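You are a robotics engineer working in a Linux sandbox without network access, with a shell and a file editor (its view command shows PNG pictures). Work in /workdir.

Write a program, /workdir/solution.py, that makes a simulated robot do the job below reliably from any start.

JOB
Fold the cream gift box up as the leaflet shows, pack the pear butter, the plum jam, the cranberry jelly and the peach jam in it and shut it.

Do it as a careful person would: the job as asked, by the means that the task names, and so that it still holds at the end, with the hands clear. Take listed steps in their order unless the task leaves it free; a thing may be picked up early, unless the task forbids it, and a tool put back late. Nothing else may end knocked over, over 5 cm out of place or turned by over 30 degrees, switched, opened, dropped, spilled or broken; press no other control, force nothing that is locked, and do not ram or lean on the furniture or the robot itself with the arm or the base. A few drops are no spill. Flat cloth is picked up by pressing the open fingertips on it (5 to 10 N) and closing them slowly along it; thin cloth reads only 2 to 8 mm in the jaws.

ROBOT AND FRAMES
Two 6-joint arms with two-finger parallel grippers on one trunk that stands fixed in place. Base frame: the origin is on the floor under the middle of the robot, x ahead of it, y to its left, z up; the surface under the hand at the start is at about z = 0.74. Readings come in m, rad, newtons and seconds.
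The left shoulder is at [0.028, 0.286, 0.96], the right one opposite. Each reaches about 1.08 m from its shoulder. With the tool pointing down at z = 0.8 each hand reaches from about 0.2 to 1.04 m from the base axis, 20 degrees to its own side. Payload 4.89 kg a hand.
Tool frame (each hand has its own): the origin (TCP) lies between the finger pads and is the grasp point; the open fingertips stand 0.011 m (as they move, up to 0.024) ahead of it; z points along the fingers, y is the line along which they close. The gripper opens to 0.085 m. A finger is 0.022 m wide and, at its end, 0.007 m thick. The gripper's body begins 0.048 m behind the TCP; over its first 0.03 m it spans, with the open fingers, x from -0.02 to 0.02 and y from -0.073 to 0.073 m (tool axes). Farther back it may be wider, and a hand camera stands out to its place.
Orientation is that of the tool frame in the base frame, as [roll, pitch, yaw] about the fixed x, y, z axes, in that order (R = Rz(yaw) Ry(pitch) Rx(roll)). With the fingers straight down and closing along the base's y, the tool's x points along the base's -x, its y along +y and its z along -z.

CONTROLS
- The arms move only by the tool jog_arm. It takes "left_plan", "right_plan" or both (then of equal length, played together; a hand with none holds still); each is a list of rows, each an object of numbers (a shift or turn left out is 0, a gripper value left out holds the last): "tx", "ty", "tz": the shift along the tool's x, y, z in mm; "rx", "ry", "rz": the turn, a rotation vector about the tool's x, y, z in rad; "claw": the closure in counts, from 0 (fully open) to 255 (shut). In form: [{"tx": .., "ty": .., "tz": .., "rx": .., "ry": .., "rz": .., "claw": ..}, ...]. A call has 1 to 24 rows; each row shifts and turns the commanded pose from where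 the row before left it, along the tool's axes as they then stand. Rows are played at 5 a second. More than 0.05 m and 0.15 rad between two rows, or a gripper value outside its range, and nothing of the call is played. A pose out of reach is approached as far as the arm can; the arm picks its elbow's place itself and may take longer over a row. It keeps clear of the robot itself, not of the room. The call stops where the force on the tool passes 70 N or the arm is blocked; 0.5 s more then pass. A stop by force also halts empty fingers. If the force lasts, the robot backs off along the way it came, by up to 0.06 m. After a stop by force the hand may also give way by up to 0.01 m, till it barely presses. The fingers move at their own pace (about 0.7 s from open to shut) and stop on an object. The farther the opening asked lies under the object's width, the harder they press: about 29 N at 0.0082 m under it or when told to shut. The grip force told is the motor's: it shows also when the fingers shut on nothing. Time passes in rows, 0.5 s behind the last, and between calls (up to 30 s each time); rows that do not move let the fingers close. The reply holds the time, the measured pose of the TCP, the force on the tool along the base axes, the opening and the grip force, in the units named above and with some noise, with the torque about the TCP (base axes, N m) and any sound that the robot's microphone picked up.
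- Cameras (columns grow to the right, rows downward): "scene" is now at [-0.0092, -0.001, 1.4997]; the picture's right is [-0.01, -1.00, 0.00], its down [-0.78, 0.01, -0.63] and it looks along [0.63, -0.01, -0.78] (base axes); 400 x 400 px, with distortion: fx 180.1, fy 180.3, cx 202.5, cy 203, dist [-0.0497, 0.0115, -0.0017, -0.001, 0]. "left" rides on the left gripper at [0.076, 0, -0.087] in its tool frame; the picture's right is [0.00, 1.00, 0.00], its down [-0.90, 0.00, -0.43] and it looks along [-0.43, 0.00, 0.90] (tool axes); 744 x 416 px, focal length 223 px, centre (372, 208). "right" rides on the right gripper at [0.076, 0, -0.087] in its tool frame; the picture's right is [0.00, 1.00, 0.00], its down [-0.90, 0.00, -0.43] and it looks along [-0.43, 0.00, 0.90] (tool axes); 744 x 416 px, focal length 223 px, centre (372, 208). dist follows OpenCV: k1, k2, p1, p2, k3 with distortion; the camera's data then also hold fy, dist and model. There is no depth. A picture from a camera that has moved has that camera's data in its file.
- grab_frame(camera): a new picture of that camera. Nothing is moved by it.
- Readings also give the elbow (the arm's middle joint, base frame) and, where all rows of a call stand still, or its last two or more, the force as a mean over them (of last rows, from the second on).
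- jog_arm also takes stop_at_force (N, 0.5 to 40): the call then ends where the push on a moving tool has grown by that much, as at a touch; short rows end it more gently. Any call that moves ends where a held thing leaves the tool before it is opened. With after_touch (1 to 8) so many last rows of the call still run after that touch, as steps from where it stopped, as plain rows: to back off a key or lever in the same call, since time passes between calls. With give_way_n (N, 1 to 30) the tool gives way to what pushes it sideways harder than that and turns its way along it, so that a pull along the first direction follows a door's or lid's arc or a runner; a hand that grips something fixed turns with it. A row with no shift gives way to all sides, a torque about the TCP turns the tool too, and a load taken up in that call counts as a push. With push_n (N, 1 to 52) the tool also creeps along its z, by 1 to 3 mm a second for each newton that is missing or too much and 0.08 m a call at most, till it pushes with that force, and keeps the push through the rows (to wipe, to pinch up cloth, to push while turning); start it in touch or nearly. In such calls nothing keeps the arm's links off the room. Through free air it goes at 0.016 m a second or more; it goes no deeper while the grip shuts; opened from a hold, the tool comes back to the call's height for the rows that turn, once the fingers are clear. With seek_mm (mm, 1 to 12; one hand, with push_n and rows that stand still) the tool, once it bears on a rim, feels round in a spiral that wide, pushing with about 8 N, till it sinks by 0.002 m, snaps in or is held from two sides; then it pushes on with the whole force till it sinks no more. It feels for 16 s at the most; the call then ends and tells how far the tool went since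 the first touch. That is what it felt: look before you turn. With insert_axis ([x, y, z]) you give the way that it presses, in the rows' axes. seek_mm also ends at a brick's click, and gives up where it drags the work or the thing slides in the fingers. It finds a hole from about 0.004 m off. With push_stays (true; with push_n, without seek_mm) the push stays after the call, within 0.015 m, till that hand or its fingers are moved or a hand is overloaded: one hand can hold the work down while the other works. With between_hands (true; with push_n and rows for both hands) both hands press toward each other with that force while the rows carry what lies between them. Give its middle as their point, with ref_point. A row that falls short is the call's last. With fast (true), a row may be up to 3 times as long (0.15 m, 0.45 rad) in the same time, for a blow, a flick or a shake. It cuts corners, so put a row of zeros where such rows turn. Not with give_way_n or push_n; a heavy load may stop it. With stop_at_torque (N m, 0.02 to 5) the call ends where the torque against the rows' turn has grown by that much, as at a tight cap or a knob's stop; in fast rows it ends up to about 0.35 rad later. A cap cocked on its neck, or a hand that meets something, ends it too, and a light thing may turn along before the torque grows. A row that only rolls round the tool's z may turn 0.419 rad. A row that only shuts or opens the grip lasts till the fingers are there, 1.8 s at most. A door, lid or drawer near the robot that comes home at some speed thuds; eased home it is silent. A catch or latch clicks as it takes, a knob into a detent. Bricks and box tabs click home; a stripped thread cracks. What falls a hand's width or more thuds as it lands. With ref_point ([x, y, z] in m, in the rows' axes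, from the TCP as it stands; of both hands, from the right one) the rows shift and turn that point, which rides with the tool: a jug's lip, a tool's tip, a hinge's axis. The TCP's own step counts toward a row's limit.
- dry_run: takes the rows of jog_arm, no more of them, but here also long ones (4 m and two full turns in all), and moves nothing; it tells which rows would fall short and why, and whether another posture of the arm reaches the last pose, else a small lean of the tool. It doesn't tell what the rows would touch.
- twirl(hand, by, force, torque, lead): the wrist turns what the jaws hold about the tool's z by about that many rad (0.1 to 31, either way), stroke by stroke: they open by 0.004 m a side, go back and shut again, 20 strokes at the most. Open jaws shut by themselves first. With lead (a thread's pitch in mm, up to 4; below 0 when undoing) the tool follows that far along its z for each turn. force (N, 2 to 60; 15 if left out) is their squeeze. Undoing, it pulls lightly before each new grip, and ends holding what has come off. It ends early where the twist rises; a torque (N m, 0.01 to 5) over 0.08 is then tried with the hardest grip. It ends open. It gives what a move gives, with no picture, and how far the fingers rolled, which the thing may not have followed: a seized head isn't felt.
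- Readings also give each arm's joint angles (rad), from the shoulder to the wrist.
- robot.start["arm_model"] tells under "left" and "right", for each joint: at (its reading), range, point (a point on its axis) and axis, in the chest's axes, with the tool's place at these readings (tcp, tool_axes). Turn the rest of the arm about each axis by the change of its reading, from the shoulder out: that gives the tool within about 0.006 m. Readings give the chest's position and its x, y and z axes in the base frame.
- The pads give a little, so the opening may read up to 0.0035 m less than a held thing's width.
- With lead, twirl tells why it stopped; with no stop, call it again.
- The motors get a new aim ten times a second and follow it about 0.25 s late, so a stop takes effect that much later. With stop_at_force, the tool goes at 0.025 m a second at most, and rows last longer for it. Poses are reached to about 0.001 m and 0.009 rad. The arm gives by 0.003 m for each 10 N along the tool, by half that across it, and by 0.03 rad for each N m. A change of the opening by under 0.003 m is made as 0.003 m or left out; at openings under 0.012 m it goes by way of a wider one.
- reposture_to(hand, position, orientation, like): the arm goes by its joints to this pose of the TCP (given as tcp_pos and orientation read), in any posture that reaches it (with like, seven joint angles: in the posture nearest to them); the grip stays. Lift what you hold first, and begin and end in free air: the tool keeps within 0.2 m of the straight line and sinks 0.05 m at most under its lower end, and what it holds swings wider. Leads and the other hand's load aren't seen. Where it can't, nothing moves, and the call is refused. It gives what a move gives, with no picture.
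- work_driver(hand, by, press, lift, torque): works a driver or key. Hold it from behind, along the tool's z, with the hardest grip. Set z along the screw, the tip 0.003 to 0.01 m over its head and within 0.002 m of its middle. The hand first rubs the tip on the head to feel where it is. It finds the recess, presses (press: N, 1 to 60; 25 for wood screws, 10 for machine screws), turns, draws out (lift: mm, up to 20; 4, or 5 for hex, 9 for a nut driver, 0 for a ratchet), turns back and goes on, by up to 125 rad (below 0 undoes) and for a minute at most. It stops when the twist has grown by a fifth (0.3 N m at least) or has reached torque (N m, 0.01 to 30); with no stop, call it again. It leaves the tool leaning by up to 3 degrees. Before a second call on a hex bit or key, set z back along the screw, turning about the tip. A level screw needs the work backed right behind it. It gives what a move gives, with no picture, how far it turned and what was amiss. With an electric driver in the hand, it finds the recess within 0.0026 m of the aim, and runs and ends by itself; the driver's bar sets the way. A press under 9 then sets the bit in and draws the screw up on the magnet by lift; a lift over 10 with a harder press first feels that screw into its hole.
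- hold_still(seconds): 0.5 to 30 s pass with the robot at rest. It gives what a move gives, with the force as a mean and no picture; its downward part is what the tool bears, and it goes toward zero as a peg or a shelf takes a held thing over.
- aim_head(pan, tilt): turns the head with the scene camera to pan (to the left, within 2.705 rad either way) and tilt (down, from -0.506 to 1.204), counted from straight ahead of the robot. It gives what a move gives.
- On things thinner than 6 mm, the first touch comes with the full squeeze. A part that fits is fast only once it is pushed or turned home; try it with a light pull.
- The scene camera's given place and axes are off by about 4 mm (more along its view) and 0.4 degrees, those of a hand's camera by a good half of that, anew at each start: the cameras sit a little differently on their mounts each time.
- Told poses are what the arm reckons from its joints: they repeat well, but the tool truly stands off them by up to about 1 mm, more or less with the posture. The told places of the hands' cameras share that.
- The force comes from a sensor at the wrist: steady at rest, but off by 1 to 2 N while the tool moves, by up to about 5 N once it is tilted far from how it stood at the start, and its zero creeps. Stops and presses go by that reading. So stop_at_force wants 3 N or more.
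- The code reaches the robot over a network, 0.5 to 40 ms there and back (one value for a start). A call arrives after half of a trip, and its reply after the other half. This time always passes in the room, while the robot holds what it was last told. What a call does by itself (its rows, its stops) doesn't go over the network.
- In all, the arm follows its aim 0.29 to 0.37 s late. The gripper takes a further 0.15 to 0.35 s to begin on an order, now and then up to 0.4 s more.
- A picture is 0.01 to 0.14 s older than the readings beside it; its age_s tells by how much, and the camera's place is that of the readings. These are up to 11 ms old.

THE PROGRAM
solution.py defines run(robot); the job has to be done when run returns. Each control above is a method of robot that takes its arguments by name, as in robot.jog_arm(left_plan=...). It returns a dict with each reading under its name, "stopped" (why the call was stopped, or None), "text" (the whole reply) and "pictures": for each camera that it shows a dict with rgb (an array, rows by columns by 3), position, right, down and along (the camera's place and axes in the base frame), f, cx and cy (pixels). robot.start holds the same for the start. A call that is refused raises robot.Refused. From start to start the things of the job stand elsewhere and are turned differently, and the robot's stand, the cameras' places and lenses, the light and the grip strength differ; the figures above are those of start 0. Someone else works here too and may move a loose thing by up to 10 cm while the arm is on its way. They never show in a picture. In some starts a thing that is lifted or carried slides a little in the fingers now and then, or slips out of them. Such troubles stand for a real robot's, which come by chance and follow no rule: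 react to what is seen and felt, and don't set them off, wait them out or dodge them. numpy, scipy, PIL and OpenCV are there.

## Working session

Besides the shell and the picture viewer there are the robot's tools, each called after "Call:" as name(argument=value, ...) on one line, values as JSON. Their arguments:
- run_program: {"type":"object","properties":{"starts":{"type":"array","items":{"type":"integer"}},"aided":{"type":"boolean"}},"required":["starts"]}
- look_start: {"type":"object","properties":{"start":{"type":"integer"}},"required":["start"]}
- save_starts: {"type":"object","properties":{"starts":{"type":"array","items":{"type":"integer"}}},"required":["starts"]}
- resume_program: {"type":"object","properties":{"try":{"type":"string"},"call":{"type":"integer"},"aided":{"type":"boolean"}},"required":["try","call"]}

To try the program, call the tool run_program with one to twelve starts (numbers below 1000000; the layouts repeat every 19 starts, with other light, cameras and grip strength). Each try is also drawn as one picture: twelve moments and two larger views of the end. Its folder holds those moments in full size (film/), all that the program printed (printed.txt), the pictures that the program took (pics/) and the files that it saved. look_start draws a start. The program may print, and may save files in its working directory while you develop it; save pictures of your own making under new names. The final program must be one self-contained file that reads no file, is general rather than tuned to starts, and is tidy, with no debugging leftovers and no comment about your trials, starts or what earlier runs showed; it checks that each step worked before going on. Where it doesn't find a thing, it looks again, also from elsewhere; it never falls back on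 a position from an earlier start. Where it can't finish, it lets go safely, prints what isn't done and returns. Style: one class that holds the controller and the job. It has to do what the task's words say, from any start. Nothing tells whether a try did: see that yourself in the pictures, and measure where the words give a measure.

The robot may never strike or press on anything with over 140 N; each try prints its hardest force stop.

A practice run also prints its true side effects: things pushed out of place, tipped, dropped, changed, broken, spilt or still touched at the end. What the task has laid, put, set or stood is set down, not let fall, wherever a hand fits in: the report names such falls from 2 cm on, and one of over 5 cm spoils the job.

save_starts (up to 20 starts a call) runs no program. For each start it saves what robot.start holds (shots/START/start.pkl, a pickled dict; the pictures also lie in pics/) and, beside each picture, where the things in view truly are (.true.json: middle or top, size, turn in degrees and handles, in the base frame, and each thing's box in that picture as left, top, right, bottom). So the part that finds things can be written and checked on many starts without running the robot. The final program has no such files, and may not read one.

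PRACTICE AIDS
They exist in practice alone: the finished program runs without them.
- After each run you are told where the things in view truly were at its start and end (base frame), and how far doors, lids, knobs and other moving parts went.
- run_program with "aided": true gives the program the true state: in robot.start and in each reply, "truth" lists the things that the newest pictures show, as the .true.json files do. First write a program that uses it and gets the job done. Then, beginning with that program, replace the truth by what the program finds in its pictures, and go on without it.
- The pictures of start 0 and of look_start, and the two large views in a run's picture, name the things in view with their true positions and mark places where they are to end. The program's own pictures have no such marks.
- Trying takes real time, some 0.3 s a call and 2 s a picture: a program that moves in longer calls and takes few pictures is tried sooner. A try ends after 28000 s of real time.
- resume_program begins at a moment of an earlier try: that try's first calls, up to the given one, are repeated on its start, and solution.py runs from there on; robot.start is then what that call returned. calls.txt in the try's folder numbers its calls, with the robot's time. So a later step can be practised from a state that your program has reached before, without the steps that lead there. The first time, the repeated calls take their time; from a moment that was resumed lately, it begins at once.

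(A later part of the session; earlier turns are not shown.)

```bash
cd /workdir && ls && wc -l src/*.py && cat build.sh && cat resume.sh && cat src/a_head.py src/a_poses.py
```

```text
__pycache__
arm.py
brief.sh
build.sh
ed.py
exp
exp2
geo.py
lib.py
mk.sh
model.py
pics
resume.sh
runs
sheet.py
shots
solution.py
src
src_040
start0
stat.sh
tests
view
  158 src/a_head.py
  142 src/a_poses.py
  157 src/b_motion.py
  305 src/c_vision.py
  520 src/d_job.py
   83 src/z_dev.py
 1365 total
#!/bin/bash
# ./build.sh            -> final program;  ./build.sh 'dict(cheat=1)' [extra.py] -> with dev logging
cd /workdir; cat src/a_head.py src/a_poses.py src/b_motion.py src/c_vision.py src/d_job.py > solution.py
if [ -n "$1" ]; then cat src/z_dev.py $2 >> solution.py; echo "OPT = $1" >> solution.py; fi
python -m py_compile solution.py && wc -l solution.py
#!/bin/bash
# ./resume.sh RUN CALL 'step name' [count] [extra.py]  -> dev build that resumes at a step's start
cd /workdir; S=$(python -c "import pickle;print(repr(open('runs/$1/state_%03d.pkl'%$2,'rb').read()))")
./build.sh "dict(n=$2,step=\"$3\",count=${4:-99},state=$S)" $5
"""Folds a flat mailer blank into a box, packs four jars in it and shuts it.

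Lengths are in mm and angles in degrees. Most poses are given in the box's frame: u to the right,
v toward the lid, w up, from the middle of its floor. A side is +1 (right) or -1 (left).
"""
import re
from functools import partial

import cv2
import numpy as np
from scipy.optimize import least_squares
from scipy.spatial.transform import Rotation

RIGHT, LEFT = 1, -1
SIDES = (LEFT, RIGHT)
HAND = {RIGHT: "right", LEFT: "left"}
TABLE_Z = 740.0
JAR_RADIUS, JAR_HEIGHT = 19.0, 36.0
# A jar's outline from above: the turn from the camera's side, the height and whether it runs upright.
JAR_OUTLINE = np.array([(turn, JAR_HEIGHT, 0) for turn in range(0, 360, 10)]
                       + [(turn, 1, 0) for turn in range(-70, 71, 10)]
                       + [(turn, height, 1) for turn in (-82, 82) for height in range(4, 36, 4)], float)
# The jars in the order of packing, each with its place in the box.
JARS = {"pear butter": (-30, 28), "plum jam": (-30, -19), "cranberry jelly": (30, 28), "peach jam": (30, -19)}
CARD_COLOUR = np.array([215.0, 210.0, 185.0])
# How far a hand camera may sit off its told place (mm) and axes (degrees).
MOUNT_SPREAD = np.array([2.5, 2.5, 2.5, 0.25, 0.25, 0.25])
# One half of the open hand as its own camera sees it, in focal lengths from the picture's middle.
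HALF_HAND_IN_VIEW = [(0.26, 0.64), (0.4, 0.7), (0.44, 0.6), (0.31, 0.3), (0.33, 0.13), (0.47, 0.13),
                     (0.66, 0.37), (0.78, 0.43), (1.0, 0.44), (1.5, 0.96)]
# The hand as balls (x, y, z, radius in the tool's frame), and the corners of its shut fingertips.
HAND_BALLS = np.array([(0, k * y, z, r) for k in (-1, 1) for y, z, r in
                       ((35, 9, 10), (37, -12, 12), (53, -45, 20), (53, -70, 22))]
                      + [(0, 0, -80, 38), (0, 0, -135, 48), (81, 0, -97, 22)], float)
TIP_CORNERS = np.array([(x, k * y, z) for x in (-11, 11) for k in (-1, 1) for y, z in ((6.5, 0), (13, -7))])
OPEN, SHUT = 85.0, 0.0
EAR_FOLDED = 72
TRIES = 5
UP = np.array([0.0, 0.0, 1.0])
# The frame that the box has when it stands square to the robot, set on the floor's origin.
SQUARE = {"x": 0.0, "y": 0.0, "yaw": -90.0}


def unit(vector):
    vector = np.asarray(vector, float)
    return vector / np.linalg.norm(vector, axis=-1, keepdims=True)


def about(axis, angle):
    return Rotation.from_euler(axis, angle, degrees=True)


def heading(angle):
    return np.array([np.cos(np.radians(angle)), np.sin(np.radians(angle))])


def mirrored(corners):
    return [(-u, v) for u, v in corners][::-1]


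def symmetric(corners):
    return corners + mirrored(corners)


# ---------------------------------------------------------------------- the shape of the card

def blank_panels():
    """Each panel's parent, a point on its crease, the way out from that crease and its corners."""
    def strip(near, far, half):
        return [(near, -half), (far, -half), (far, half), (near, half)]

    ear = [(93, 57), (144.5, 57.5), (144.5, 100), (120, 114.5), (93, 117.5)]
    wing = [(88.5, 120), (104, 124), (119, 134), (133, 150), (142, 169), (142, 206), (88.5, 226)]
    panels = {
        "floor": (None, None, None, symmetric([(95.5, -56), (95.5, 56)])),
        "front": ("floor", (0, -56), (0, -1), symmetric([(93, -118), (93, -56)])),
        "back": ("floor", (0, 56), (0, 1), symmetric([(93, 56), (93, 118)])),
        "lid": ("back", (0, 118), (0, 1), symmetric([(88.5, 118), (88.5, 228)])),
        "tuck": ("lid", (0, 228), (0, 1), symmetric([(84.5, 228), (84.5, 270), (80, 281), (70, 285.5)])),
    }
    for side, hand in HAND.items():
        for name, parent, u, corners in (
            ("front ear", "front", 93, [(a, -b) for a, b in ear][::-1]),
            ("back ear", "back", 93, ear),
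            ("outer wall", "floor", 95.5, strip(95.5, 158, 55.5)),
            ("wall top", f"{hand} outer wall", 158, strip(158, 163, 54)),
            ("inner wall", f"{hand} wall top", 163, strip(163, 224, 53)),
            ("wing", "lid", 88.5, wing),
        ):
            corners = corners if side == RIGHT else mirrored(corners)
            panels[f"{hand} {name}"] = (parent, (u * side, 0), (side, 0), corners)
    return panels


PANELS = blank_panels()
CORNERS = [np.array(panel[3], float) for panel in PANELS.values()]


def rim_samples(spacing=5.0):
    """Points round the panels of the flat blank, with the rim's direction and the panel's number."""
    points, directions, owners = [], [], []
    for index, corners in enumerate(CORNERS):
        for start, end in zip(corners, np.roll(corners, -1, axis=0)):
            count = int(np.linalg.norm(end - start) / spacing)
            for share in (np.arange(count) + 0.5) / max(count, 1):
                points.append([*(start + share * (end - start)), 0, 1])
                directions.append([*unit(end - start), 0, 0])
                owners.append(index)
    return np.array(points), np.array(directions), np.array(owners)


RIM, RIM_DIRECTION, RIM_PANEL = rim_samples()


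def panel_frames(state):
    """Where each panel lies in the base frame, for the card's x, y, yaw and crease angles."""
    frames = {}
    for name, (parent, point, out, _) in PANELS.items():
        frame = np.eye(4)
        if parent is None:
            frame[:3, :3] = about("z", state["yaw"]).as_matrix()
            frame[:3, 3] = state["x"], state["y"], TABLE_Z + 1
        else:
            frame[:3, :3] = cv2.Rodrigues(np.array([out[1], -out[0], 0]) * np.radians(state[name]))[0]
            frame[:3, 3] = (*point, 0) - frame[:3, :2] @ point
            frame = frames[parent] @ frame
        frames[name] = frame
    return np.array(list(frames.values()))


def placed(frames, vectors, owners):
    return np.einsum("nij,nj->ni", frames[owners, :3], vectors)


def card_distance(frames, eye, rays):
    """How far each unit ray from the eye goes before it meets the card."""
    distance = np.full(len(rays), np.inf)
    for frame, corners in zip(frames, CORNERS):
        origin, local = (eye - frame[:3, 3]) @ frame[:3, :3], rays @ frame[:3, :3]
        reach = -origin[2] / (local[:, 2] + 1e-12)
        offset = (origin[:2] + reach[:, None] * local[:, :2])[:, None] - corners
        edges = np.roll(corners, -1, axis=0) - corners
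        inside = (edges[:, 0] * offset[..., 1] >= edges[:, 1] * offset[..., 0]).all(axis=1)
        distance = np.where(inside & (reach > 0), np.minimum(distance, reach), distance)
    return distance


def sample(image, pixels):
    """The image's values at an array of pixel positions; NaN outside it."""
    flat = pixels.reshape(-1, pixels.shape[-2], 2).astype(np.float32)
    values = cv2.remap(image, flat[..., 0], flat[..., 1], cv2.INTER_LINEAR, borderValue=(np.nan,) * 4)
    return values.reshape(pixels.shape[:-1] + image.shape[2:])


def plane(xs, ys, height):
    """A grid of base-frame points at a height over the table: rows go with x, columns with y."""
    x, y = np.meshgrid(xs, ys, indexing="ij")
    return np.dstack([x, y, np.full(x.shape, TABLE_Z + height)])


# ---------------------------------------------------------------------- poses of a hand
# A pose is the TCP's place, the tool's turn and the gap between the fingers (None leaves it).

def tool(side_lean=0, back_lean=0, spin=0):
    """Fingers down and closing along u; then spun, and leaned toward +u and toward +v."""
    down = Rotation.from_matrix([[0, -1, 0], [-1, 0, 0], [0, 0, -1]])
    return about("x", -back_lean) * about("y", side_lean) * down * about("z", spin)


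def finger_reach(gap):
    """How far the fingertips stand ahead of the TCP at a gap."""
    return 11 + (np.sqrt(57.1 ** 2 - (gap / 2 - 4.9) ** 2) - 43) * 13 / 14


def claw_counts(gap):
    return float(np.clip(255 * (41.2 - np.degrees(np.arcsin((gap / 2 - 4.9) / 57.1))) / 46.1, 0, 255))


def tip(point, turn, gap=None, ahead=24.0):
    """The pose in which the shut fingers would end at a point."""
    return np.asarray(point, float) - turn.apply((0, 0, ahead)), turn, gap


def shifted(pose, offset, gap=None):
    return pose[0] + offset, pose[1], gap


def backed(pose, distance, gap=None):
    return shifted(pose, pose[1].apply((0, 0, -distance)), gap)


def standoff(turn, normal):
    """How far the middle of the shut fingertips is from a face that they touch."""
    return np.max(-turn.apply(TIP_CORNERS) @ normal)


def behind_panel(hinge, out, radius, angle, turn, clearance=0, up=UP):
    """Shut fingers against the back of a panel that has swung from 'out' toward 'up' by an angle."""
    (cos, sin), out = heading(angle), np.array(out, float)
    normal = out * sin - up * cos
    contact = hinge + radius * (out * cos + up * sin)
    return tip(contact + normal * (standoff(turn, normal) + 0.8 + clearance), turn, SHUT)


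JAR_GRIP, GRIP_HEIGHT = tool(0, -23), 40.0
FLOOR_HOLD = tool(-35, -15)
# Rounds of views of the table: the TCP's distance from the middle, its x and height, the lean and the spin.
SURVEYS = [[(220, 620, 400, -10, 0), (250, 740, 400, 0, 90)],
           [(330, 640, 340, -20, 0), (150, 660, 360, 0, 90)],
           [(280, 680, 360, 0, -60), (380, 720, 330, -10, 0)]]


def ready_pose(side, gap=None):
    return np.array([230.0 * side, -50, 200]), tool(0, -10), gap


def look_pose(side):
    return np.array([130.0 * side, 10, 310]), tool(5 * side, 0, -90 * side), OPEN


def low_look_pose(side):
    return np.array([230.0 * side, 0, 110]), tool(50 * side, 0, -90 * side), OPEN


def lid_lift_pose(angle):
    return behind_panel((66, 56, 1), (0, 1, 0), 185, angle, tool(58), np.interp(angle, [0, 80], [10, 0]))


def back_wall_pose(angle):
    turn = tool(np.interp(angle, [110, 140], [58, 35]), np.interp(angle, [70, 100], [0, 10]))
    radius = np.interp(angle, [100, 140], [185, 52])
    return behind_panel((66, 56, 1), (0, 1, 0), radius, angle, turn, np.interp(angle, [0, 80], [10, 0]))


def front_wall_pose(angle):
    turn = tool(20, -30)
    if angle >= 60:
        return behind_panel((35, -56, 1), (0, -1, 0), 46, angle, turn)
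    cos, sin = heading(angle)
    return tip((35, -56 - 62 * cos, 62 * sin) + tool(0, -30).apply((11.5, 0, 16)), turn, SHUT)


def ear_pose(side, end, angle):
    """Against an ear of the back wall (end +1) or of the front wall (end -1)."""
    lean = np.interp(angle, [90, 150], [50 if end > 0 else 40, 35])
    turn = tool(side * lean, end * np.interp(angle, [0, 60, 130], [12, 0, -27 if end > 0 else -10]))
    return behind_panel((93 * side, 56.5 * end, 15), (side, 0, 0), 36, angle, turn, up=np.array([0, -end, 0.0]))


def side_lift_pose(side, hinge_u, radius, angle):
    """Under a side panel: in from beyond the table's edge, then up and in toward its middle."""
    turn = about("z", side * np.interp(angle, [20, 70], [-18, 0])) * tool(side * np.interp(angle, [20, 70], [66, 58]))
    hinge = (hinge_u * side, np.interp(angle, [30, 80], [-45, -8]), 1.5)
    return behind_panel(hinge, (side, 0, 0), radius, angle, turn, np.interp(angle, [0, 60], [9, 0]))


def roll_pose(side, outer, fold, radius):
    """One finger on the inner wall, which is folded so far over the outer; the other backs the outer."""
    hinge, normal = np.array([95.5, 1]), heading(outer + fold - 90)
    contact = hinge + 62.5 * heading(outer) + 5 * heading(outer + min(fold, 90)) + radius * heading(outer + fold)
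    lean, gap = 55, 60
    if outer >= 70:
        backing = hinge + np.interp(fold, [100, 150], [28, 62.5 - radius]) * heading(outer)
        span = backing + 0.8 * (heading(outer - 90) - normal) - contact
        lean, gap = np.degrees(np.arctan2(-span[1], span[0])), np.linalg.norm(span)
    across, along = -heading(-lean), -heading(90 - lean)
    bulge = max(-(y * across + z * along) @ normal for y, z in ((0, 0), (6.5, 0), (13, -7)))
    u, w = contact + normal * (bulge + 0.8) - across * gap / 2 - along * finger_reach(gap)
    return np.array([u * side, -18, w]), tool(side * lean), gap


# The outer wall's angle, the fold and the finger's radius along the roll of a side.
ROLL = [(47, 40, 40), (60, 55, 40), (75, 66, 39), (87, 76, 38), (90, 88, 37), (90, 103, 36), (90, 120, 37),
        (90, 135, 44), (90, 150, 52), (90, 165, 53), (90, 173, 51), (90, 180, 52)]
LID_HINGE = np.array([0, 56, 63.0])


def tuck_grip_pose(lid, tuck, gap=None):
    """The left hand's fingers either side of the tuck flap, from its free end."""
    tilt, flap = about("x", lid), about("x", lid + tuck)
    return tip(LID_HINGE + tilt.apply((-45, 0, 110)) + flap.apply((0, 0, 26)), flap * tool(spin=90), gap)


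def wing_grip_pose(side, lid, wing, gap=None):
    tilt, flap = about("x", lid), about("x", lid) * about("z", -wing * side)
    point = LID_HINGE + tilt.apply((88.5 * side, 0, 60)) + flap.apply((34 * side, 0, 0))
    return tip(point, flap * tool(33 * side, 0, -90 * side), gap)


def lid_push_pose(lid, height=50):
    """Spread fingers on the back of the lid, so far from its hinge."""
    cos, sin = heading(lid)
    point = LID_HINGE + (-5, np.interp(lid, [75, 90], [10, 0]) - height * sin, height * cos)
    return tip(point, tool(), 78, finger_reach(78))


def tuck_push_pose(v, w):
    """Shut fingers from the front, with their lower corner at this place."""
    turn = tool(0, -55)
    return tip((10, v, w) + turn.apply((11, 0, 0)), turn, SHUT)
```

```bash
cd /workdir && cat src/b_motion.py
```

```text
class GiftBoxJob:
    """Moves the hands, keeps what the cameras have shown of the card and the jars, and does the job."""

    def __init__(self, robot):
        self.robot = robot
        self.reading = robot.start
        self.aim = {side: self.measured(side) for side in SIDES}
        self.clicks = 0
        self.carrier = None
        self.mount = {side: np.zeros(6) for side in SIDES}
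        self.gain = {side: np.ones(3) for side in SIDES}
        self.card = dict.fromkeys(["x", "y", "yaw", *PANELS], 0.0)
        self.edge = None
        self.jars = {}
        self.packed = []

    # ------------------------------------------------------------------ moving the hands

    def measured(self, side):
        hand = HAND[side]
        turn = Rotation.from_euler("xyz", self.reading[f"{hand}_orientation"])
        return 1000 * np.array(self.reading[f"{hand}_tcp_pos"]), turn, None

    def gap(self, side):
        return 1000 * self.reading[f"{HAND[side]}_finger_gap"]

    def force(self, side):
        """The force on a hand, along the box's axes."""
        return about("z", -self.card["yaw"]).apply(self.reading[f"{HAND[side]}_force"])

    def note(self, reply):
        self.reading = reply
        self.clicks += sum(line.count("click") for line in re.findall("heard:.*", reply["text"]))

    def wait(self, seconds):
        self.note(self.robot.hold_still(seconds=seconds))

    def in_base(self, pose, frame=None):
        """A pose of the box's frame, or of another frame on the table, in the base frame."""
        frame = frame or self.card
        turn = about("z", frame["yaw"])
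        return turn.apply(pose[0]) + (frame["x"], frame["y"], TABLE_Z), turn * pose[1], pose[2]

    def in_box(self, place):
        """The u and v of a place on the table."""
        return about("z", -self.card["yaw"]).apply((place[0] - self.card["x"], place[1] - self.card["y"], 0))[:2]

    def steps(self, paths, step, turn):
        """Cuts the hands' paths into equally many poses, at most so many mm and degrees apart."""
        tracks = {side: [self.aim[side]] for side in paths}
        for index in range(max(map(len, paths.values()))):
            legs = {}
            for side, path in paths.items():
                start, end = tracks[side][-1], path[min(index, len(path) - 1)]
                legs[side] = start, end[0] - start[0], (start[1].inv() * end[1]).as_rotvec(), end[2]
            count = 1 + int(max(max(np.linalg.norm(shift) / step, np.degrees(np.linalg.norm(spin)) / turn)
                                for _, shift, spin, _ in legs.values()) - 1e-6)
            for side, (start, shift, spin, gap) in legs.items():
                tracks[side] += [(start[0] + share * shift, start[1] * Rotation.from_rotvec(share * spin), gap)
                                 for share in np.arange(1, count + 1) / count]
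        return {side: track[1:] for side, track in tracks.items()}

    @staticmethod
    def row(start, end):
        values = [*start[1].inv().apply(end[0] - start[0]), *(start[1].inv() * end[1]).as_rotvec()]
        row = dict(zip(("tx", "ty", "tz", "rx", "ry", "rz"), map(float, values)))
        return row if end[2] is None else dict(row, claw=claw_counts(end[2]))

    def move(self, paths, step=40.0, turn=7.5, hold=0, touch=None):
        """Takes hands through base-frame poses. Returns False if the touch asked for ended it early."""
        tracks = self.steps(paths, step, turn)
        idle = {side: [self.aim[side]] for side in SIDES if side not in paths}
        for track in tracks.values():
            track += [(*track[-1][:2], None)] * hold
        while any(tracks.values()):
            stop = self.play({side: track[:24] for side, track in tracks.items()}, touch)
            if self.carrier and ("left the tool" in stop or self.gap(self.carrier) < 30):
                self.carrier = None
                raise RuntimeError("a jar slipped out of the fingers")
            if not stop:
                tracks = {side: track[24:] for side, track in tracks.items()}
            elif "left the tool" in stop:
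                # Card that slides off the fingers also stops both hands: press again and go on.
                if idle:
                    self.move(idle)
                played = int(re.search(r"row (\d+)", stop).group(1))
                rest = {side: track[played - 1:] for side, track in tracks.items()}
                tracks = self.steps(rest, 1.01 * step, 1.01 * turn)
            elif "as was asked" in stop:
                return False
            else:
                raise RuntimeError(f"a move was stopped: {stop}")
        if hold:
            self.correct_aims(paths)
        return True

    def play(self, tracks, touch):
        """Sends one call of rows; returns why it stopped, if it did."""
        plans = {f"{HAND[side]}_plan": list(map(self.row, [self.aim[side], *track], track))
                 for side, track in tracks.items()}
        self.note(self.robot.jog_arm(**plans, **({"stop_at_force": touch} if touch else {})))
        stop = self.reading["stopped"] or ("out of reach" if "out of reach" in self.reading["text"] else "")
        self.aim.update({side: self.measured(side) for side in SIDES} if stop else
                        {side: track[-1] for side, track in tracks.items()})
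        return stop

    def correct_aims(self, sides):
        """Rows are relative, so errors add up: a free hand at rest is taken to be where it reads."""
        for side in sides:
            (aimed, aimed_turn, _), (place, turn, _) = self.aim[side], self.measured(side)
            if np.linalg.norm(self.force(side)) < 3.5:
                self.aim[side] = (place if np.linalg.norm(place - aimed) > 2.2 else aimed,
                                  turn if (turn * aimed_turn.inv()).magnitude() > 0.012 else aimed_turn, None)

    def together(self, paths, frame=None, **options):
        return self.move({side: [self.in_base(pose, frame) for pose in path] for side, path in paths.items()},
                         **options)

    def go(self, side, *poses, **options):
        """Takes one hand through poses of the box's frame."""
        return self.together({side: poses}, **options)

    def grip(self, side, gap, hold=2):
        """Sets the fingers to a gap and returns the gap that they reach."""
        self.move({side: [shifted(self.aim[side], 0, gap)]}, hold=hold)
        return self.gap(side)

    def press(self, side, u, v, turn, force=23):
        """Holds the card down on the table with the fingertips; returns where they are aimed."""
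        point = np.array([u, v, 0.5 + standoff(turn, UP)])
        self.go(side, tip(point + 5 * UP, turn), hold=1)
        rest = self.force(side)
        for _ in range(6):
            pose = tip(point, turn)
            self.go(side, pose, step=2, hold=1)
            felt = self.force(side) - rest
            if felt[2] > force - 3 and np.hypot(*felt[:2]) < 3:
                break
            point += felt[0] / 8, felt[1] / 8, -min(3, (force + 1 - felt[2]) / 5)
        if felt[2] < force / 2:
            raise RuntimeError("the fingers found no card to hold down")
        return pose

    def pinch_wall(self, side, v=-18, depth=25, turn=tool()):
        """Takes hold of a finished side wall from above; returns the pose."""
        pose = tip((93 * side, v, depth), turn)
        self.go(side, backed(pose, 80, 34), pose)
        if not 4 < self.grip(side, SHUT, 5) < 10:
            raise RuntimeError(f"the {HAND[side]} wall is not between the fingers")
        return pose

    def let_go(self, side, gap=30, distance=80):
        """Opens the fingers to a gap and draws them straight back."""
        self.grip(side, gap, 4)
        self.move({side: [backed(self.aim[side], distance)]})
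```

```bash
cd /workdir && cat src/d_job.py
```

```text
    # ------------------------------------------------------------------ looking round

    def survey(self, views):
        """Pictures of the table from these views, each with both hands."""
        pictures = []
        for u, v, w, lean, spin in views:
            poses = {side: [(np.array([u * side, v, w]), tool(0, lean, -spin * side), OPEN)] for side in SIDES}
            self.together(poses, SQUARE, hold=1)
            pictures += [self.photograph(side) for side in SIDES]
        return pictures

    def find_things(self):
        """Finds the flat blank, the table's edge and the jars, and with them how the cameras sit."""
        pictures = []
        for views in SURVEYS:
            pictures += self.survey(views)
            if self.match_blank(pictures) < 0.55:
                continue
            for side in SIDES:
                self.balance([picture for picture in pictures if picture["side"] == side])
            pictures = [self.prepare(picture["side"], picture) for picture in pictures]
            self.fit_card(pictures)
            sure = self.fit_card(pictures, reaches=(4, 3, 3), calibrate=True)
            self.edge = self.find_edge(pictures)
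            if sure > 0.8 and self.edge is not None and self.find_jars_on_table(pictures, list(JARS)):
                return
        raise RuntimeError("the blank, the table's edge or a jar was not found")

    def find_loose_jars(self):
        """Looks over the table again for the jars that are not packed yet."""
        pictures = []
        self.make_ready()
        for views in SURVEYS:
            pictures += self.survey(views)
            if self.find_jars_on_table(pictures, [name for name in JARS if name not in self.packed]):
                return
        raise RuntimeError("a jar was not found standing on the table")

    def make_ready(self, gap=None):
        self.together({side: [ready_pose(side, gap)] for side in SIDES}, hold=1)

    def look(self, creases=(), views=(look_pose,)):
        """Looks at the box from both sides and measures its place and these creases' angles."""
        pictures, expected = [], dict(self.card)
        self.make_ready()
        for view in views:
            self.together({side: [view(side)] for side in SIDES}, hold=1)
            pictures += [self.photograph(side) for side in SIDES]
        if self.read_card(pictures, creases) < 0.85:
            self.make_ready()
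            pictures += self.survey(SURVEYS[0][:1])
            self.card = expected
            self.search_card(pictures)
            self.read_card(pictures, creases)
            if self.read_card(pictures, creases) < 0.72:
                raise RuntimeError("the box was not found")
        self.make_ready(SHUT)
        return pictures

    def folded(self, goal, views=(look_pose,)):
        """Looks whether these creases stand at their angles, or above."""
        self.look(list(goal), views)
        return all(self.card[crease] >= angle for crease, angle in goal.items())

    # ------------------------------------------------------------------ handling the jars

    def room_for_hand(self, name, pose):
        """How far a hand in this pose stays from the other jars and from the standing card."""
        rim = placed(panel_frames(self.card), RIM, RIM_PANEL)
        lids = [(*(place + JAR_RADIUS * heading(angle)), TABLE_Z + height) for other, place in self.jars.items()
                if other != name for angle in range(0, 360, 30) for height in (18, JAR_HEIGHT)]
        obstacles = np.vstack([rim[rim[:, 2] > TABLE_Z + 10], *lids])
        balls = pose[0] + pose[1].apply(HAND_BALLS[:, :3])
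        return (np.linalg.norm(balls[:, None] - obstacles, axis=2) - HAND_BALLS[:, 3:]).min()

    def jar_pose(self, name, side, place):
        """The base-frame pose in which a hand holds a jar at this place, turned to where there is room."""
        poses = [(np.array([*place, TABLE_Z + GRIP_HEIGHT]), about("z", -90 + yaw * side) * JAR_GRIP, None)
                 for yaw in (0, 25, -25, 50, -50, 75, 95)]
        return max(poses, key=lambda pose: min(self.room_for_hand(name, pose), 10))

    def take_jar(self, name):
        """Grips a jar from above after a close look; returns the hand that holds it."""
        side = LEFT if self.jars[name][1] > 0 else RIGHT
        pose = self.jar_pose(name, side, self.jars[name])
        self.move({side: [backed(pose, 150, OPEN)]})
        for _ in range(4):
            self.move({side: [backed(pose, 48, OPEN)]}, hold=1)
            if not self.centre_jar(self.photograph(side), name):
                break
            moved = np.linalg.norm(self.jars[name] - pose[0][:2])
            pose = self.jar_pose(name, side, self.jars[name])
            if moved > 12:
                self.move({side: [backed(self.aim[side], 60), backed(pose, 108)]})
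                continue
            self.move({side: [backed(pose, 35, 62)]}, hold=2)
            if self.move({side: [pose]}, step=5, touch=7) and abs(self.grip(side, SHUT) - 2 * JAR_RADIUS) < 3:
                self.carrier = side
                return side
            self.grip(side, 62)
        raise RuntimeError(f"the {name} was not gripped")

    def carry(self, name, side, end):
        """Carries the held jar to above a pose: low over the table, unless another jar is near the way."""
        place, turn, _ = self.aim[side]
        line = np.linspace(place[:2], end[0][:2], 40)
        crowded = any(np.linalg.norm(line - other, axis=1).min() < 70
                      for key, other in self.jars.items() if key != name)
        height = TABLE_Z + GRIP_HEIGHT + (48 if crowded else 14)
        self.move({side: [(np.array([*line[0], height]), turn, None), (np.array([*line[-1], height]), end[1], None)]},
                  step=25)

    def set_down(self, side, pose):
        """Lowers the held jar till it stands, and lets go of it."""
        self.move({side: [shifted(pose, 14 * UP)]}, step=12, hold=1)
        self.move({side: [shifted(pose, -2 * UP)]}, step=1.5, touch=4)
        self.carrier = None
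        self.grip(side, 47)
        self.move({side: [shifted(self.aim[side], 45 * UP)]})

    def states_toward(self, goal):
        """The card on its way to another place, turning as it goes."""
        return [dict(self.card, **{key: self.card[key] + share * (goal[key] - self.card[key]) for key in goal})
                for share in np.linspace(0, 1, 12)]

    def places_in_the_way(self, places):
        """Which of these places the blank sweeps on its way to the edge, or the hands while folding."""
        taken = np.zeros(len(places), bool)
        goal = self.folding_place()
        for state in self.states_toward(goal):
            rim = placed(panel_frames(state), RIM[::2], RIM_PANEL[::2])[:, :2]
            taken |= np.linalg.norm(places[:, None] - rim, axis=2).min(axis=1) < 55
        offsets = places - (goal["x"], goal["y"])
        u, v = offsets @ heading(goal["yaw"]), offsets @ heading(goal["yaw"] + 90)
        return taken | (np.abs(u) < np.interp(v, [0, 40, 80], [360, 305, 275]))

    def jars_in_the_way(self):
        return [name for name in JARS if name in self.jars and self.places_in_the_way(self.jars[name][None])[0]]

    def park_jar(self, name):
        """Stands a jar on the nearest free place beside the work."""
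        places = np.array([(self.edge[0] + x, y) for x in range(70, 341, 15) for y in range(-520, 521, 15)])
        free = ~np.any([self.places_in_the_way(places + (0, shift)) for shift in (-15, 15)], axis=0)
        for other, place in self.jars.items():
            free &= (np.linalg.norm(places - place, axis=1) > 85) | (other == name)
        side = self.take_jar(name)
        place = min(places[free], key=lambda place: np.linalg.norm(place - self.jars[name]))
        pose = self.jar_pose(name, side, place)
        self.carry(name, side, pose)
        self.set_down(side, pose)
        self.jars[name] = place
        self.move({side: [backed(self.aim[side], 110)]})

    def clear_work_place(self):
        for name in self.jars_in_the_way():
            self.park_jar(name)

    def work_place_is_clear(self):
        self.find_things()
        return not self.jars_in_the_way()

    # ------------------------------------------------------------------ moving the card

    def folding_place(self):
        """Where the card lies with its front wall and a third of its floor over the table's edge.

        It lies a little askew, since folding the walls from the right turns it to the left.
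        """
        return {"x": self.edge[0] + 9, "y": 0.0, "yaw": -91.5 + self.edge[1]}

    def near_folding_place(self, x, y, yaw):
        goal = self.folding_place()
        return all(abs(self.card[key] - goal[key]) < limit for key, limit in (("x", x), ("y", y), ("yaw", yaw)))

    def drag(self, goal):
        """Slides the card to another place, with one hand pressing on each flat side panel."""
        turns = {side: about("z", 15 * side + (goal["yaw"] - self.card["yaw"]) / 2) * tool(0, -25) for side in SIDES}
        self.together({side: [tip((140 * side, 25, w), turns[side], SHUT) for w in (110, 25)] for side in SIDES})
        poses = {side: self.press(side, 140 * side, 25, turns[side], 15) for side in SIDES}
        self.move({side: [self.in_base(poses[side], state) for state in self.states_toward(goal)] for side in SIDES},
                  step=4, hold=1)
        self.card.update(goal)
        self.together({side: [shifted(poses[side], 40 * UP), shifted(poses[side], (40 * side, -30, 120))]
                       for side in SIDES})

    def slide(self, goal):
        """Slides the box to another place by its finished right wall."""
        pose = self.pinch_wall(RIGHT)
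        self.move({RIGHT: [self.in_base(shifted(pose, UP), state) for state in self.states_toward(goal)]}, step=10)
        self.card.update(goal)
        self.let_go(RIGHT)

    def drag_to_edge(self):
        """Brings the blank to the table's edge, where fingers can get under it; from afar, in two goes."""
        self.clear_work_place()
        goal = self.folding_place()
        if not self.near_folding_place(110, 35, 12):
            goal["x"] += 80
        self.drag(goal)

    def blank_is_at_edge(self):
        self.together({side: [look_pose(side)] for side in SIDES}, hold=1)
        pictures = [self.photograph(side) for side in SIDES]
        self.match_blank(pictures)
        if self.read_card(pictures) < 0.8:
            self.find_things()
        return self.near_folding_place(4, 12, 1.5) and not self.jars_in_the_way()

    def keep_at_edge(self):
        """Brings the half-folded box back to the table's edge if it has left it."""
        for _ in range(3):
            if self.near_folding_place(9, 50, 5):
                return
            (self.slide if self.card["right outer wall"] > 80 else self.drag)(self.folding_place())
            self.look()
        raise RuntimeError("the box does not stay at the table's edge")

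    def slide_onto_table(self):
        self.slide({"x": max(700, self.edge[0] + 130)})

    def box_is_on_table(self):
        self.look()
        return self.card["x"] > self.edge[0] + 100

    # ------------------------------------------------------------------ folding the box

    def fold_back_wall(self):
        lifter, holder = tool(58), tool(-30)
        self.make_ready(SHUT)
        self.keep_at_edge()
        # Pressing the overhanging front wall down tips the lid up, so that a finger gets under it.
        self.together({LEFT: [tip((0, -85, 60), tool(-15)), tip((0, -85, 12), tool(-15))],
                       RIGHT: [tip((190, 243, 80), lifter), tip((115, 243, 22), lifter)]})
        self.go(LEFT, tip((0, -85, -10), tool(-15)), step=4, hold=1)
        self.go(RIGHT, tip((115, 238, 16), lifter), tip((66, 238, 16), lifter))
        self.go(LEFT, tip((0, -85, 40), tool(-15)), step=10)
        self.go(LEFT, tip((-55, -5, 40), holder))
        self.press(LEFT, -55, -5, holder)
        self.go(RIGHT, *map(lid_lift_pose, [*range(15, 91, 5), *range(80, 24, -10)]))
        # Card springs back, so the wall is folded well past upright, with the holding hand out of its way.
        self.go(LEFT, tip((-75, 0, 50), holder), tip((-185, 25, 50), holder))
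        self.press(LEFT, -185, 30, holder)
        self.go(RIGHT, *map(back_wall_pose, range(30, 136, 5)))
        self.go(RIGHT, *map(back_wall_pose, (140, 145, 150, 155)), step=3)
        self.wait(30)
        self.go(RIGHT, *map(back_wall_pose, range(150, 69, -5)), tip((220, 130, 200), tool(30)))
        self.go(LEFT, tip((-185, 10, 90), holder))
        self.card.update({"back": 90.0, "left back ear": -13.0, "right back ear": -13.0})

    def fold_front_wall(self):
        holder, lifter = tool(-56), tool(20, -30)
        self.keep_at_edge()
        self.go(LEFT, tip((-150, 10, 70), holder), tip((-90, 20, 25), holder))
        self.press(LEFT, -70, 20, holder)
        self.go(RIGHT, tip((35, -150, 60), lifter), tip((35, -150, -25), lifter), front_wall_pose(-8))
        self.go(RIGHT, *map(front_wall_pose, range(0, 131, 10)), step=6)
        self.go(RIGHT, *map(front_wall_pose, (137, 145, 150, 155)), step=4)
        self.wait(30)
        self.go(RIGHT, *map(front_wall_pose, range(140, 59, -20)), tip((60, -120, 90), lifter))
        self.go(LEFT, tip((-90, 20, 25), holder), tip((-150, 10, 80), holder))
        self.card.update({"front": 90.0, "left front ear": -12.0, "right front ear": -12.0})

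    def hold_box(self, side):
        """Holds the box with this hand while the other one works on the other side."""
        if side == RIGHT:
            self.pinch_wall(RIGHT)
        else:
            self.go(LEFT, *(tip(point, FLOOR_HOLD, SHUT) for point in ((-70, 0, 110), (-45, 10, 60), (-45, 10, 20))))
            self.press(LEFT, -45, 10, FLOOR_HOLD)

    def release_box(self, side):
        if side == RIGHT:
            self.let_go(RIGHT)
        else:
            self.go(LEFT, tip((-45, 10, 60), FLOOR_HOLD), tip((-70, 0, 110), FLOOR_HOLD))

    def fold_ears(self, side):
        self.keep_at_edge()
        self.hold_box(-side)
        for end, ear in ((1, f"{HAND[side]} back ear"), (-1, f"{HAND[side]} front ear")):
            if self.card[ear] < EAR_FOLDED:
                pose = partial(ear_pose, side, end)
                self.go(side, shifted(pose(-40), (70 * side, 0, 100), SHUT), shifted(pose(-40), (45 * side, 0, 38)),
                        pose(-40))
                self.go(side, *map(pose, [*range(-30, 154, 12), 154]), hold=15)
                self.go(side, *map(pose, (139, 119, 99, 79, 70)), shifted(pose(70), (60 * side, 0, 70)))
                self.card[ear] = 86.0
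        self.release_box(-side)

    def crease_wall_top(self, side):
        """Folds the inner wall up once while the outer is held flat, so that it will bend there later."""
        holder, pose = tool(-12 * side, 0, 90 * side), partial(side_lift_pose, side, 160.5, 45)
        self.keep_at_edge()
        self.go(-side, tip((-100 * side, -30, 150), holder, SHUT), tip((124 * side, -25, 110), holder),
                tip((124 * side, -8, 20), holder))
        self.press(-side, 124 * side, -8, holder)
        self.go(side, shifted(pose(0), (50 * side, -12, 100), SHUT), shifted(pose(0), (50 * side, -12, 0)), pose(0))
        self.go(side, *map(pose, range(10, 111, 10)), hold=15)
        self.go(side, *map(pose, range(100, -1, -20)), shifted(pose(0), (60 * side, -8, 60)))
        self.go(-side, tip((124 * side, -8, 30), holder), tip((124 * side, -25, 110), holder),
                tip((-70 * side, -20, 130), tool(0, -10)))
        self.card[f"{HAND[side]} wall top"] = 52.0
        self.clicks = 0

    def square_walls(self):
        """Pushes the back and front walls upright again, which folding the first ears has forced outward."""
        turn = about("z", 20) * tool(58)
        back = partial(behind_panel, (78, 56, 1), (0, 1, 0), 45, turn=turn)
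        self.go(RIGHT, tip((230, -18, 130), tool(45), SHUT), tip((230, 110, 120), turn), tip((170, 115, 80), turn),
                back(55))
        self.go(RIGHT, back(70), back(92), step=4, hold=10)
        self.go(RIGHT, back(65), tip((170, 100, 80), turn), tip((230, 100, 120), turn))
        front = front_wall_pose(60)
        self.go(RIGHT, tip((200, -60, 120), front[1]), tip((60, -110, 90), front[1]), front)
        self.go(RIGHT, front_wall_pose(75), front_wall_pose(93), step=4, hold=10)
        self.go(RIGHT, front, tip((60, -110, 90), front[1]), tip((200, -80, 110), front[1]))

    def raise_side(self, side):
        """Creases the outer wall and brings the spread fingers to its inner half."""
        pose, start = partial(side_lift_pose, side, 95.5, 48), roll_pose(side, *ROLL[0])
        self.go(side, shifted(pose(0), (130 * side, -20, 70), SHUT), shifted(pose(0), (90 * side, -15, 0)))
        self.go(side, *map(pose, range(0, 91, 10)), hold=15)
        self.go(side, *map(pose, (70, 50, 35)), shifted(start, (35 * side, 0, -10)))
        if side == RIGHT:
            self.square_walls()
        self.go(side, shifted(start, (25 * side, 0, 0), start[2]), hold=2)

    def roll_side(self, side, stages):
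        """Rolls the inner wall down over the ears and squeezes it against the outer; returns whether it lies flat."""
        for stage in stages:
            self.go(side, roll_pose(side, *stage), step=5, turn=2.3, hold=1)
        return self.grip(side, SHUT, 5) < 9

    def lock_side(self, side):
        """Raises a side wall and rolls its inner half in till both tabs click into their slots."""
        self.keep_at_edge()
        self.hold_box(-side)
        if self.card[f"{HAND[side]} outer wall"] < 85:
            self.raise_side(side)
            for stages in (ROLL, ROLL[-4:], ROLL[-5:]):
                if self.roll_side(side, stages):
                    break
            self.let_go(side, distance=95)
        for v in (0, -30, 20):
            if self.clicks < 2:
                self.go(side, tip((91 * side, v, 100), tool(), SHUT), tip((91 * side, v, 70), tool()), hold=3)
                self.go(side, tip((91 * side, v, 60), tool()), step=2, hold=2)
                self.go(side, tip((91 * side, v, 110), tool()))
        self.release_box(-side)
        self.card.update({name: 90.0 for name in PANELS if name.startswith(HAND[side]) and "wing" not in name})

    def side_is_locked(self, side):
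        return self.folded({f"{HAND[side]} outer wall": 85}) and self.clicks > 0

    # ------------------------------------------------------------------ packing and shutting

    def is_in_box(self, name):
        return np.all(np.abs(self.in_box(self.jars[name])) < (90, 55))

    def put_jar_in(self, name):
        """Takes a jar round to the side of the box, over its wall and down to its place."""
        side = self.take_jar(name)
        place = np.array([*JARS[name], GRIP_HEIGHT + 2.5]), JAR_GRIP, None
        if self.is_in_box(name):
            self.move({side: [shifted(self.aim[side], 45 * UP)]}, step=12)
        else:
            u, v = self.in_box(self.jars[name])
            beside = side * max(240, abs(u))
            self.carry(name, side, (self.in_base(tip((beside, v, 0), tool()))[0], self.aim[side][1], None))
            self.carry(name, side, self.in_base(tip((beside, -50, 0), JAR_GRIP, ahead=0)))
            self.go(side, *(tip(point, JAR_GRIP, ahead=0) for point in ((beside, -50, 90), (175 * side, -50, 117))),
                    shifted(place, (0, -20, 75)), step=25)
        for du, dv in ((0, 0), (0, 6), (6, 6), (0, -6)):
            spot = shifted(place, np.sign(place[0]) * (du, dv, 0))
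            self.go(side, shifted(spot, 45 * UP), step=25, hold=1)
            if self.go(side, shifted(spot, 24 * UP), step=2, touch=4):
                self.set_down(side, self.in_base(spot))
                self.go(side, shifted(spot, (0, -20, 95)))
                return
        raise RuntimeError(f"there is no room in the box for the {name}")

    def jar_is_packed(self, name):
        """Looks whether a jar stands in the box and leaves room for the rest; if it isn't seen there, finds it."""
        if not self.find_jar_in_box(self.look()[:2], name):
            self.find_loose_jars()
        offsets = [np.abs(self.in_box(self.jars[name]) - place) for other, place in JARS.items()
                   if other != name and other not in self.packed]
        if self.is_in_box(name) and all(du > 50 or dv > 38 for du, dv in offsets):
            self.packed.append(name)
        return name in self.packed

    def crease_tuck(self):
        self.pinch_wall(RIGHT, -5, 32, tool(0, -25))
        first = max(0, int(self.card["tuck"]))
        start = tuck_grip_pose(0, first)
        self.go(LEFT, tip((-200, -50, 290), tool(), 67), backed(start, 70), start, hold=1)
        if self.grip(LEFT, SHUT) < 1:
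            raise RuntimeError("the tuck flap is not between the fingers")
        self.go(LEFT, *[tuck_grip_pose(-35 * angle / 110, angle) for angle in range(110, first, -10)][::-1], hold=10)
        self.go(LEFT, *[tuck_grip_pose(np.interp(angle, [60, 110], [6, -35]), angle) for angle in range(100, 59, -10)],
                hold=1)
        self.let_go(LEFT, distance=60)
        self.go(LEFT, tip((-200, -70, 250), tool(0, -30)))
        self.let_go(RIGHT)
        self.card["tuck"] = 59.0

    def fold_wings(self):
        """Turns both wings in and tips the lid till the side walls keep them so; the right hand holds on."""
        lid, first = self.card["lid"], {side: min(self.card[f"{HAND[side]} wing"], 90) for side in SIDES}
        grips = {side: wing_grip_pose(side, lid, first[side]) for side in SIDES}
        self.together({side: [tip((220 * side, -40, 220), tool(20 * side), 51), backed(grips[side], 80), grips[side]]
                       for side in SIDES}, hold=1)
        self.together({side: [shifted(grips[side], 0, SHUT)] for side in SIDES}, hold=2)
        if min(map(self.gap, SIDES)) < 1:
            raise RuntimeError("a wing is not between the fingers")
        self.together({side: [wing_grip_pose(side, 0, angle) for angle in np.linspace(first[side], 94, 8)[1:]]
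                       for side in SIDES}, turn=5.7, hold=3)
        self.together({side: [wing_grip_pose(side, lid, np.interp(lid, [15, 35], [94, 91])) for lid in range(5, 41, 5)]
                       for side in SIDES}, turn=3.4, hold=3)
        self.let_go(LEFT, 18, 50)
        self.go(LEFT, tip((-180, -60, 200), tool(-10, -30)))
        self.card.update({"lid": 40.0, "left wing": 90.0, "right wing": 90.0})

    def lead_tuck_in(self):
        """Lowers the lid with the left hand while the right one steers the tuck flap behind the front wall."""
        lid = lid_push_pose(self.card["lid"])
        self.go(LEFT, tip((-170, 30, 200), tool(), 78), shifted(lid, (0, 15, 80)), shifted(lid, (0, 10, 20)),
                shifted(lid, (0, 2, 2)))
        self.let_go(RIGHT, 18, 50)
        self.go(RIGHT, tip((130, -110, 140), tool(0, -55)), tuck_push_pose(-110, 150))
        self.go(LEFT, *map(lid_push_pose, np.linspace(self.card["lid"], 53, 4)[1:]), step=5)
        self.go(RIGHT, *[tuck_push_pose(*at) for at in ((-75, 140), (-66, 122), (-58, 108), (-49, 97), (-42, 93))],
                step=5, hold=1)
        self.together({LEFT: [lid_push_pose(angle) for angle in (56, 60, 65)],
                       RIGHT: [tuck_push_pose(*at) for at in ((-40, 91), (-40.5, 88), (-44, 86))]}, step=2, hold=1)
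        self.go(RIGHT, tuck_push_pose(-62, 88), tuck_push_pose(-130, 120), step=10)
        if not self.go(LEFT, *map(lid_push_pose, (72, 80, 86)), step=2, touch=14):
            raise RuntimeError("the tuck flap did not go in behind the front wall")
        self.go(LEFT, shifted(lid_push_pose(86), 15 * UP), step=10)
        self.card.update(lid=86.0, tuck=90.0)

    def shut_lid(self):
        if self.card["lid"] < 30:
            self.fold_wings()
        if self.card["lid"] < 66:
            self.lead_tuck_in()
        above = shifted(lid_push_pose(min(self.card["lid"], 86), 92), 20 * UP)
        self.go(LEFT, above, shifted(above, -18 * UP), step=10)
        self.go(LEFT, lid_push_pose(92, 92), step=1.5, touch=8)
        self.wait(10)
        self.go(LEFT, shifted(lid_push_pose(90, 92), 70 * UP), step=10)
        self.card["lid"] = 90.0

    def lid_is_shut(self):
        return self.folded({"lid": 86, "tuck": 70, "left wing": 70, "right wing": 70}, (look_pose, low_look_pose))

    # ------------------------------------------------------------------ the job

    def withdraw(self, side):
        """Sets down what a hand carries, lets go and draws the hand back and up."""
        self.aim[side] = pose = self.measured(side)
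        height = pose[0][2] - TABLE_Z
        if side == self.carrier:
            self.carrier = None
            self.move({side: [shifted(pose, (GRIP_HEIGHT - 3 - height) * UP)]}, step=3, touch=5)
        if height < 190 or self.gap(side) < 30:
            self.let_go(side, min(self.gap(side) + 12, OPEN), 100)
        self.move({side: [shifted(self.aim[side], max(0, TABLE_Z + 250 - self.aim[side][0][2]) * UP)]})

    def attempt(self, action):
        """Does something and returns its result; on trouble, frees both hands and returns None."""
        try:
            return action()
        except (RuntimeError, self.robot.Refused) as trouble:
            print(f"Trouble: {trouble}.")
        for side in SIDES:
            try:
                self.withdraw(side)
            except (RuntimeError, self.robot.Refused) as trouble:
                print(f"The {HAND[side]} hand could not be drawn back: {trouble}.")

    def plan(self):
        """The job's steps in their order: what each is, how it is done and how it is checked."""
        yield "clear the jars off the work place", self.clear_work_place, self.work_place_is_clear
        yield "lay the blank at the table's edge", self.drag_to_edge, self.blank_is_at_edge
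        yield "fold the back wall", self.fold_back_wall, partial(self.folded, {"back": 83})
        yield "fold the front wall", self.fold_front_wall, partial(self.folded, {"front": 81})
        for side, hand in HAND.items():
            ears = {f"{hand} back ear": EAR_FOLDED, f"{hand} front ear": EAR_FOLDED}
            yield f"fold the {hand} ears", partial(self.fold_ears, side), partial(self.folded, ears)
            yield (f"crease the {hand} wall's top", partial(self.crease_wall_top, side),
                   partial(self.folded, {f"{hand} wall top": 35}))
            yield f"lock the {hand} wall", partial(self.lock_side, side), partial(self.side_is_locked, side)
        yield "slide the box back from the edge", self.slide_onto_table, self.box_is_on_table
        for name in JARS:
            yield f"pack the {name}", partial(self.put_jar_in, name), partial(self.jar_is_packed, name)
        yield "fold the tuck flap", self.crease_tuck, partial(self.folded, {"tuck": 45})
        yield "shut the lid", self.shut_lid, self.lid_is_shut

    def achieve(self, action, check):
        """Does a step till its check passes; gives up after some tries, or where the check can't be made."""
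        for _ in range(TRIES):
            self.attempt(action)
            done = self.attempt(check)
            if done or done is None:
                return bool(done)
        return False

    def run(self):
        steps = list(self.plan())
        for index, (_, action, check) in enumerate(steps):
            if not self.achieve(action, check):
                print(f"Not done: {'; '.join(step[0] for step in steps[index:])}.")
                return
        print("The box is folded, packed and shut.")


def run(robot):
    GiftBoxJob(robot).run()
```

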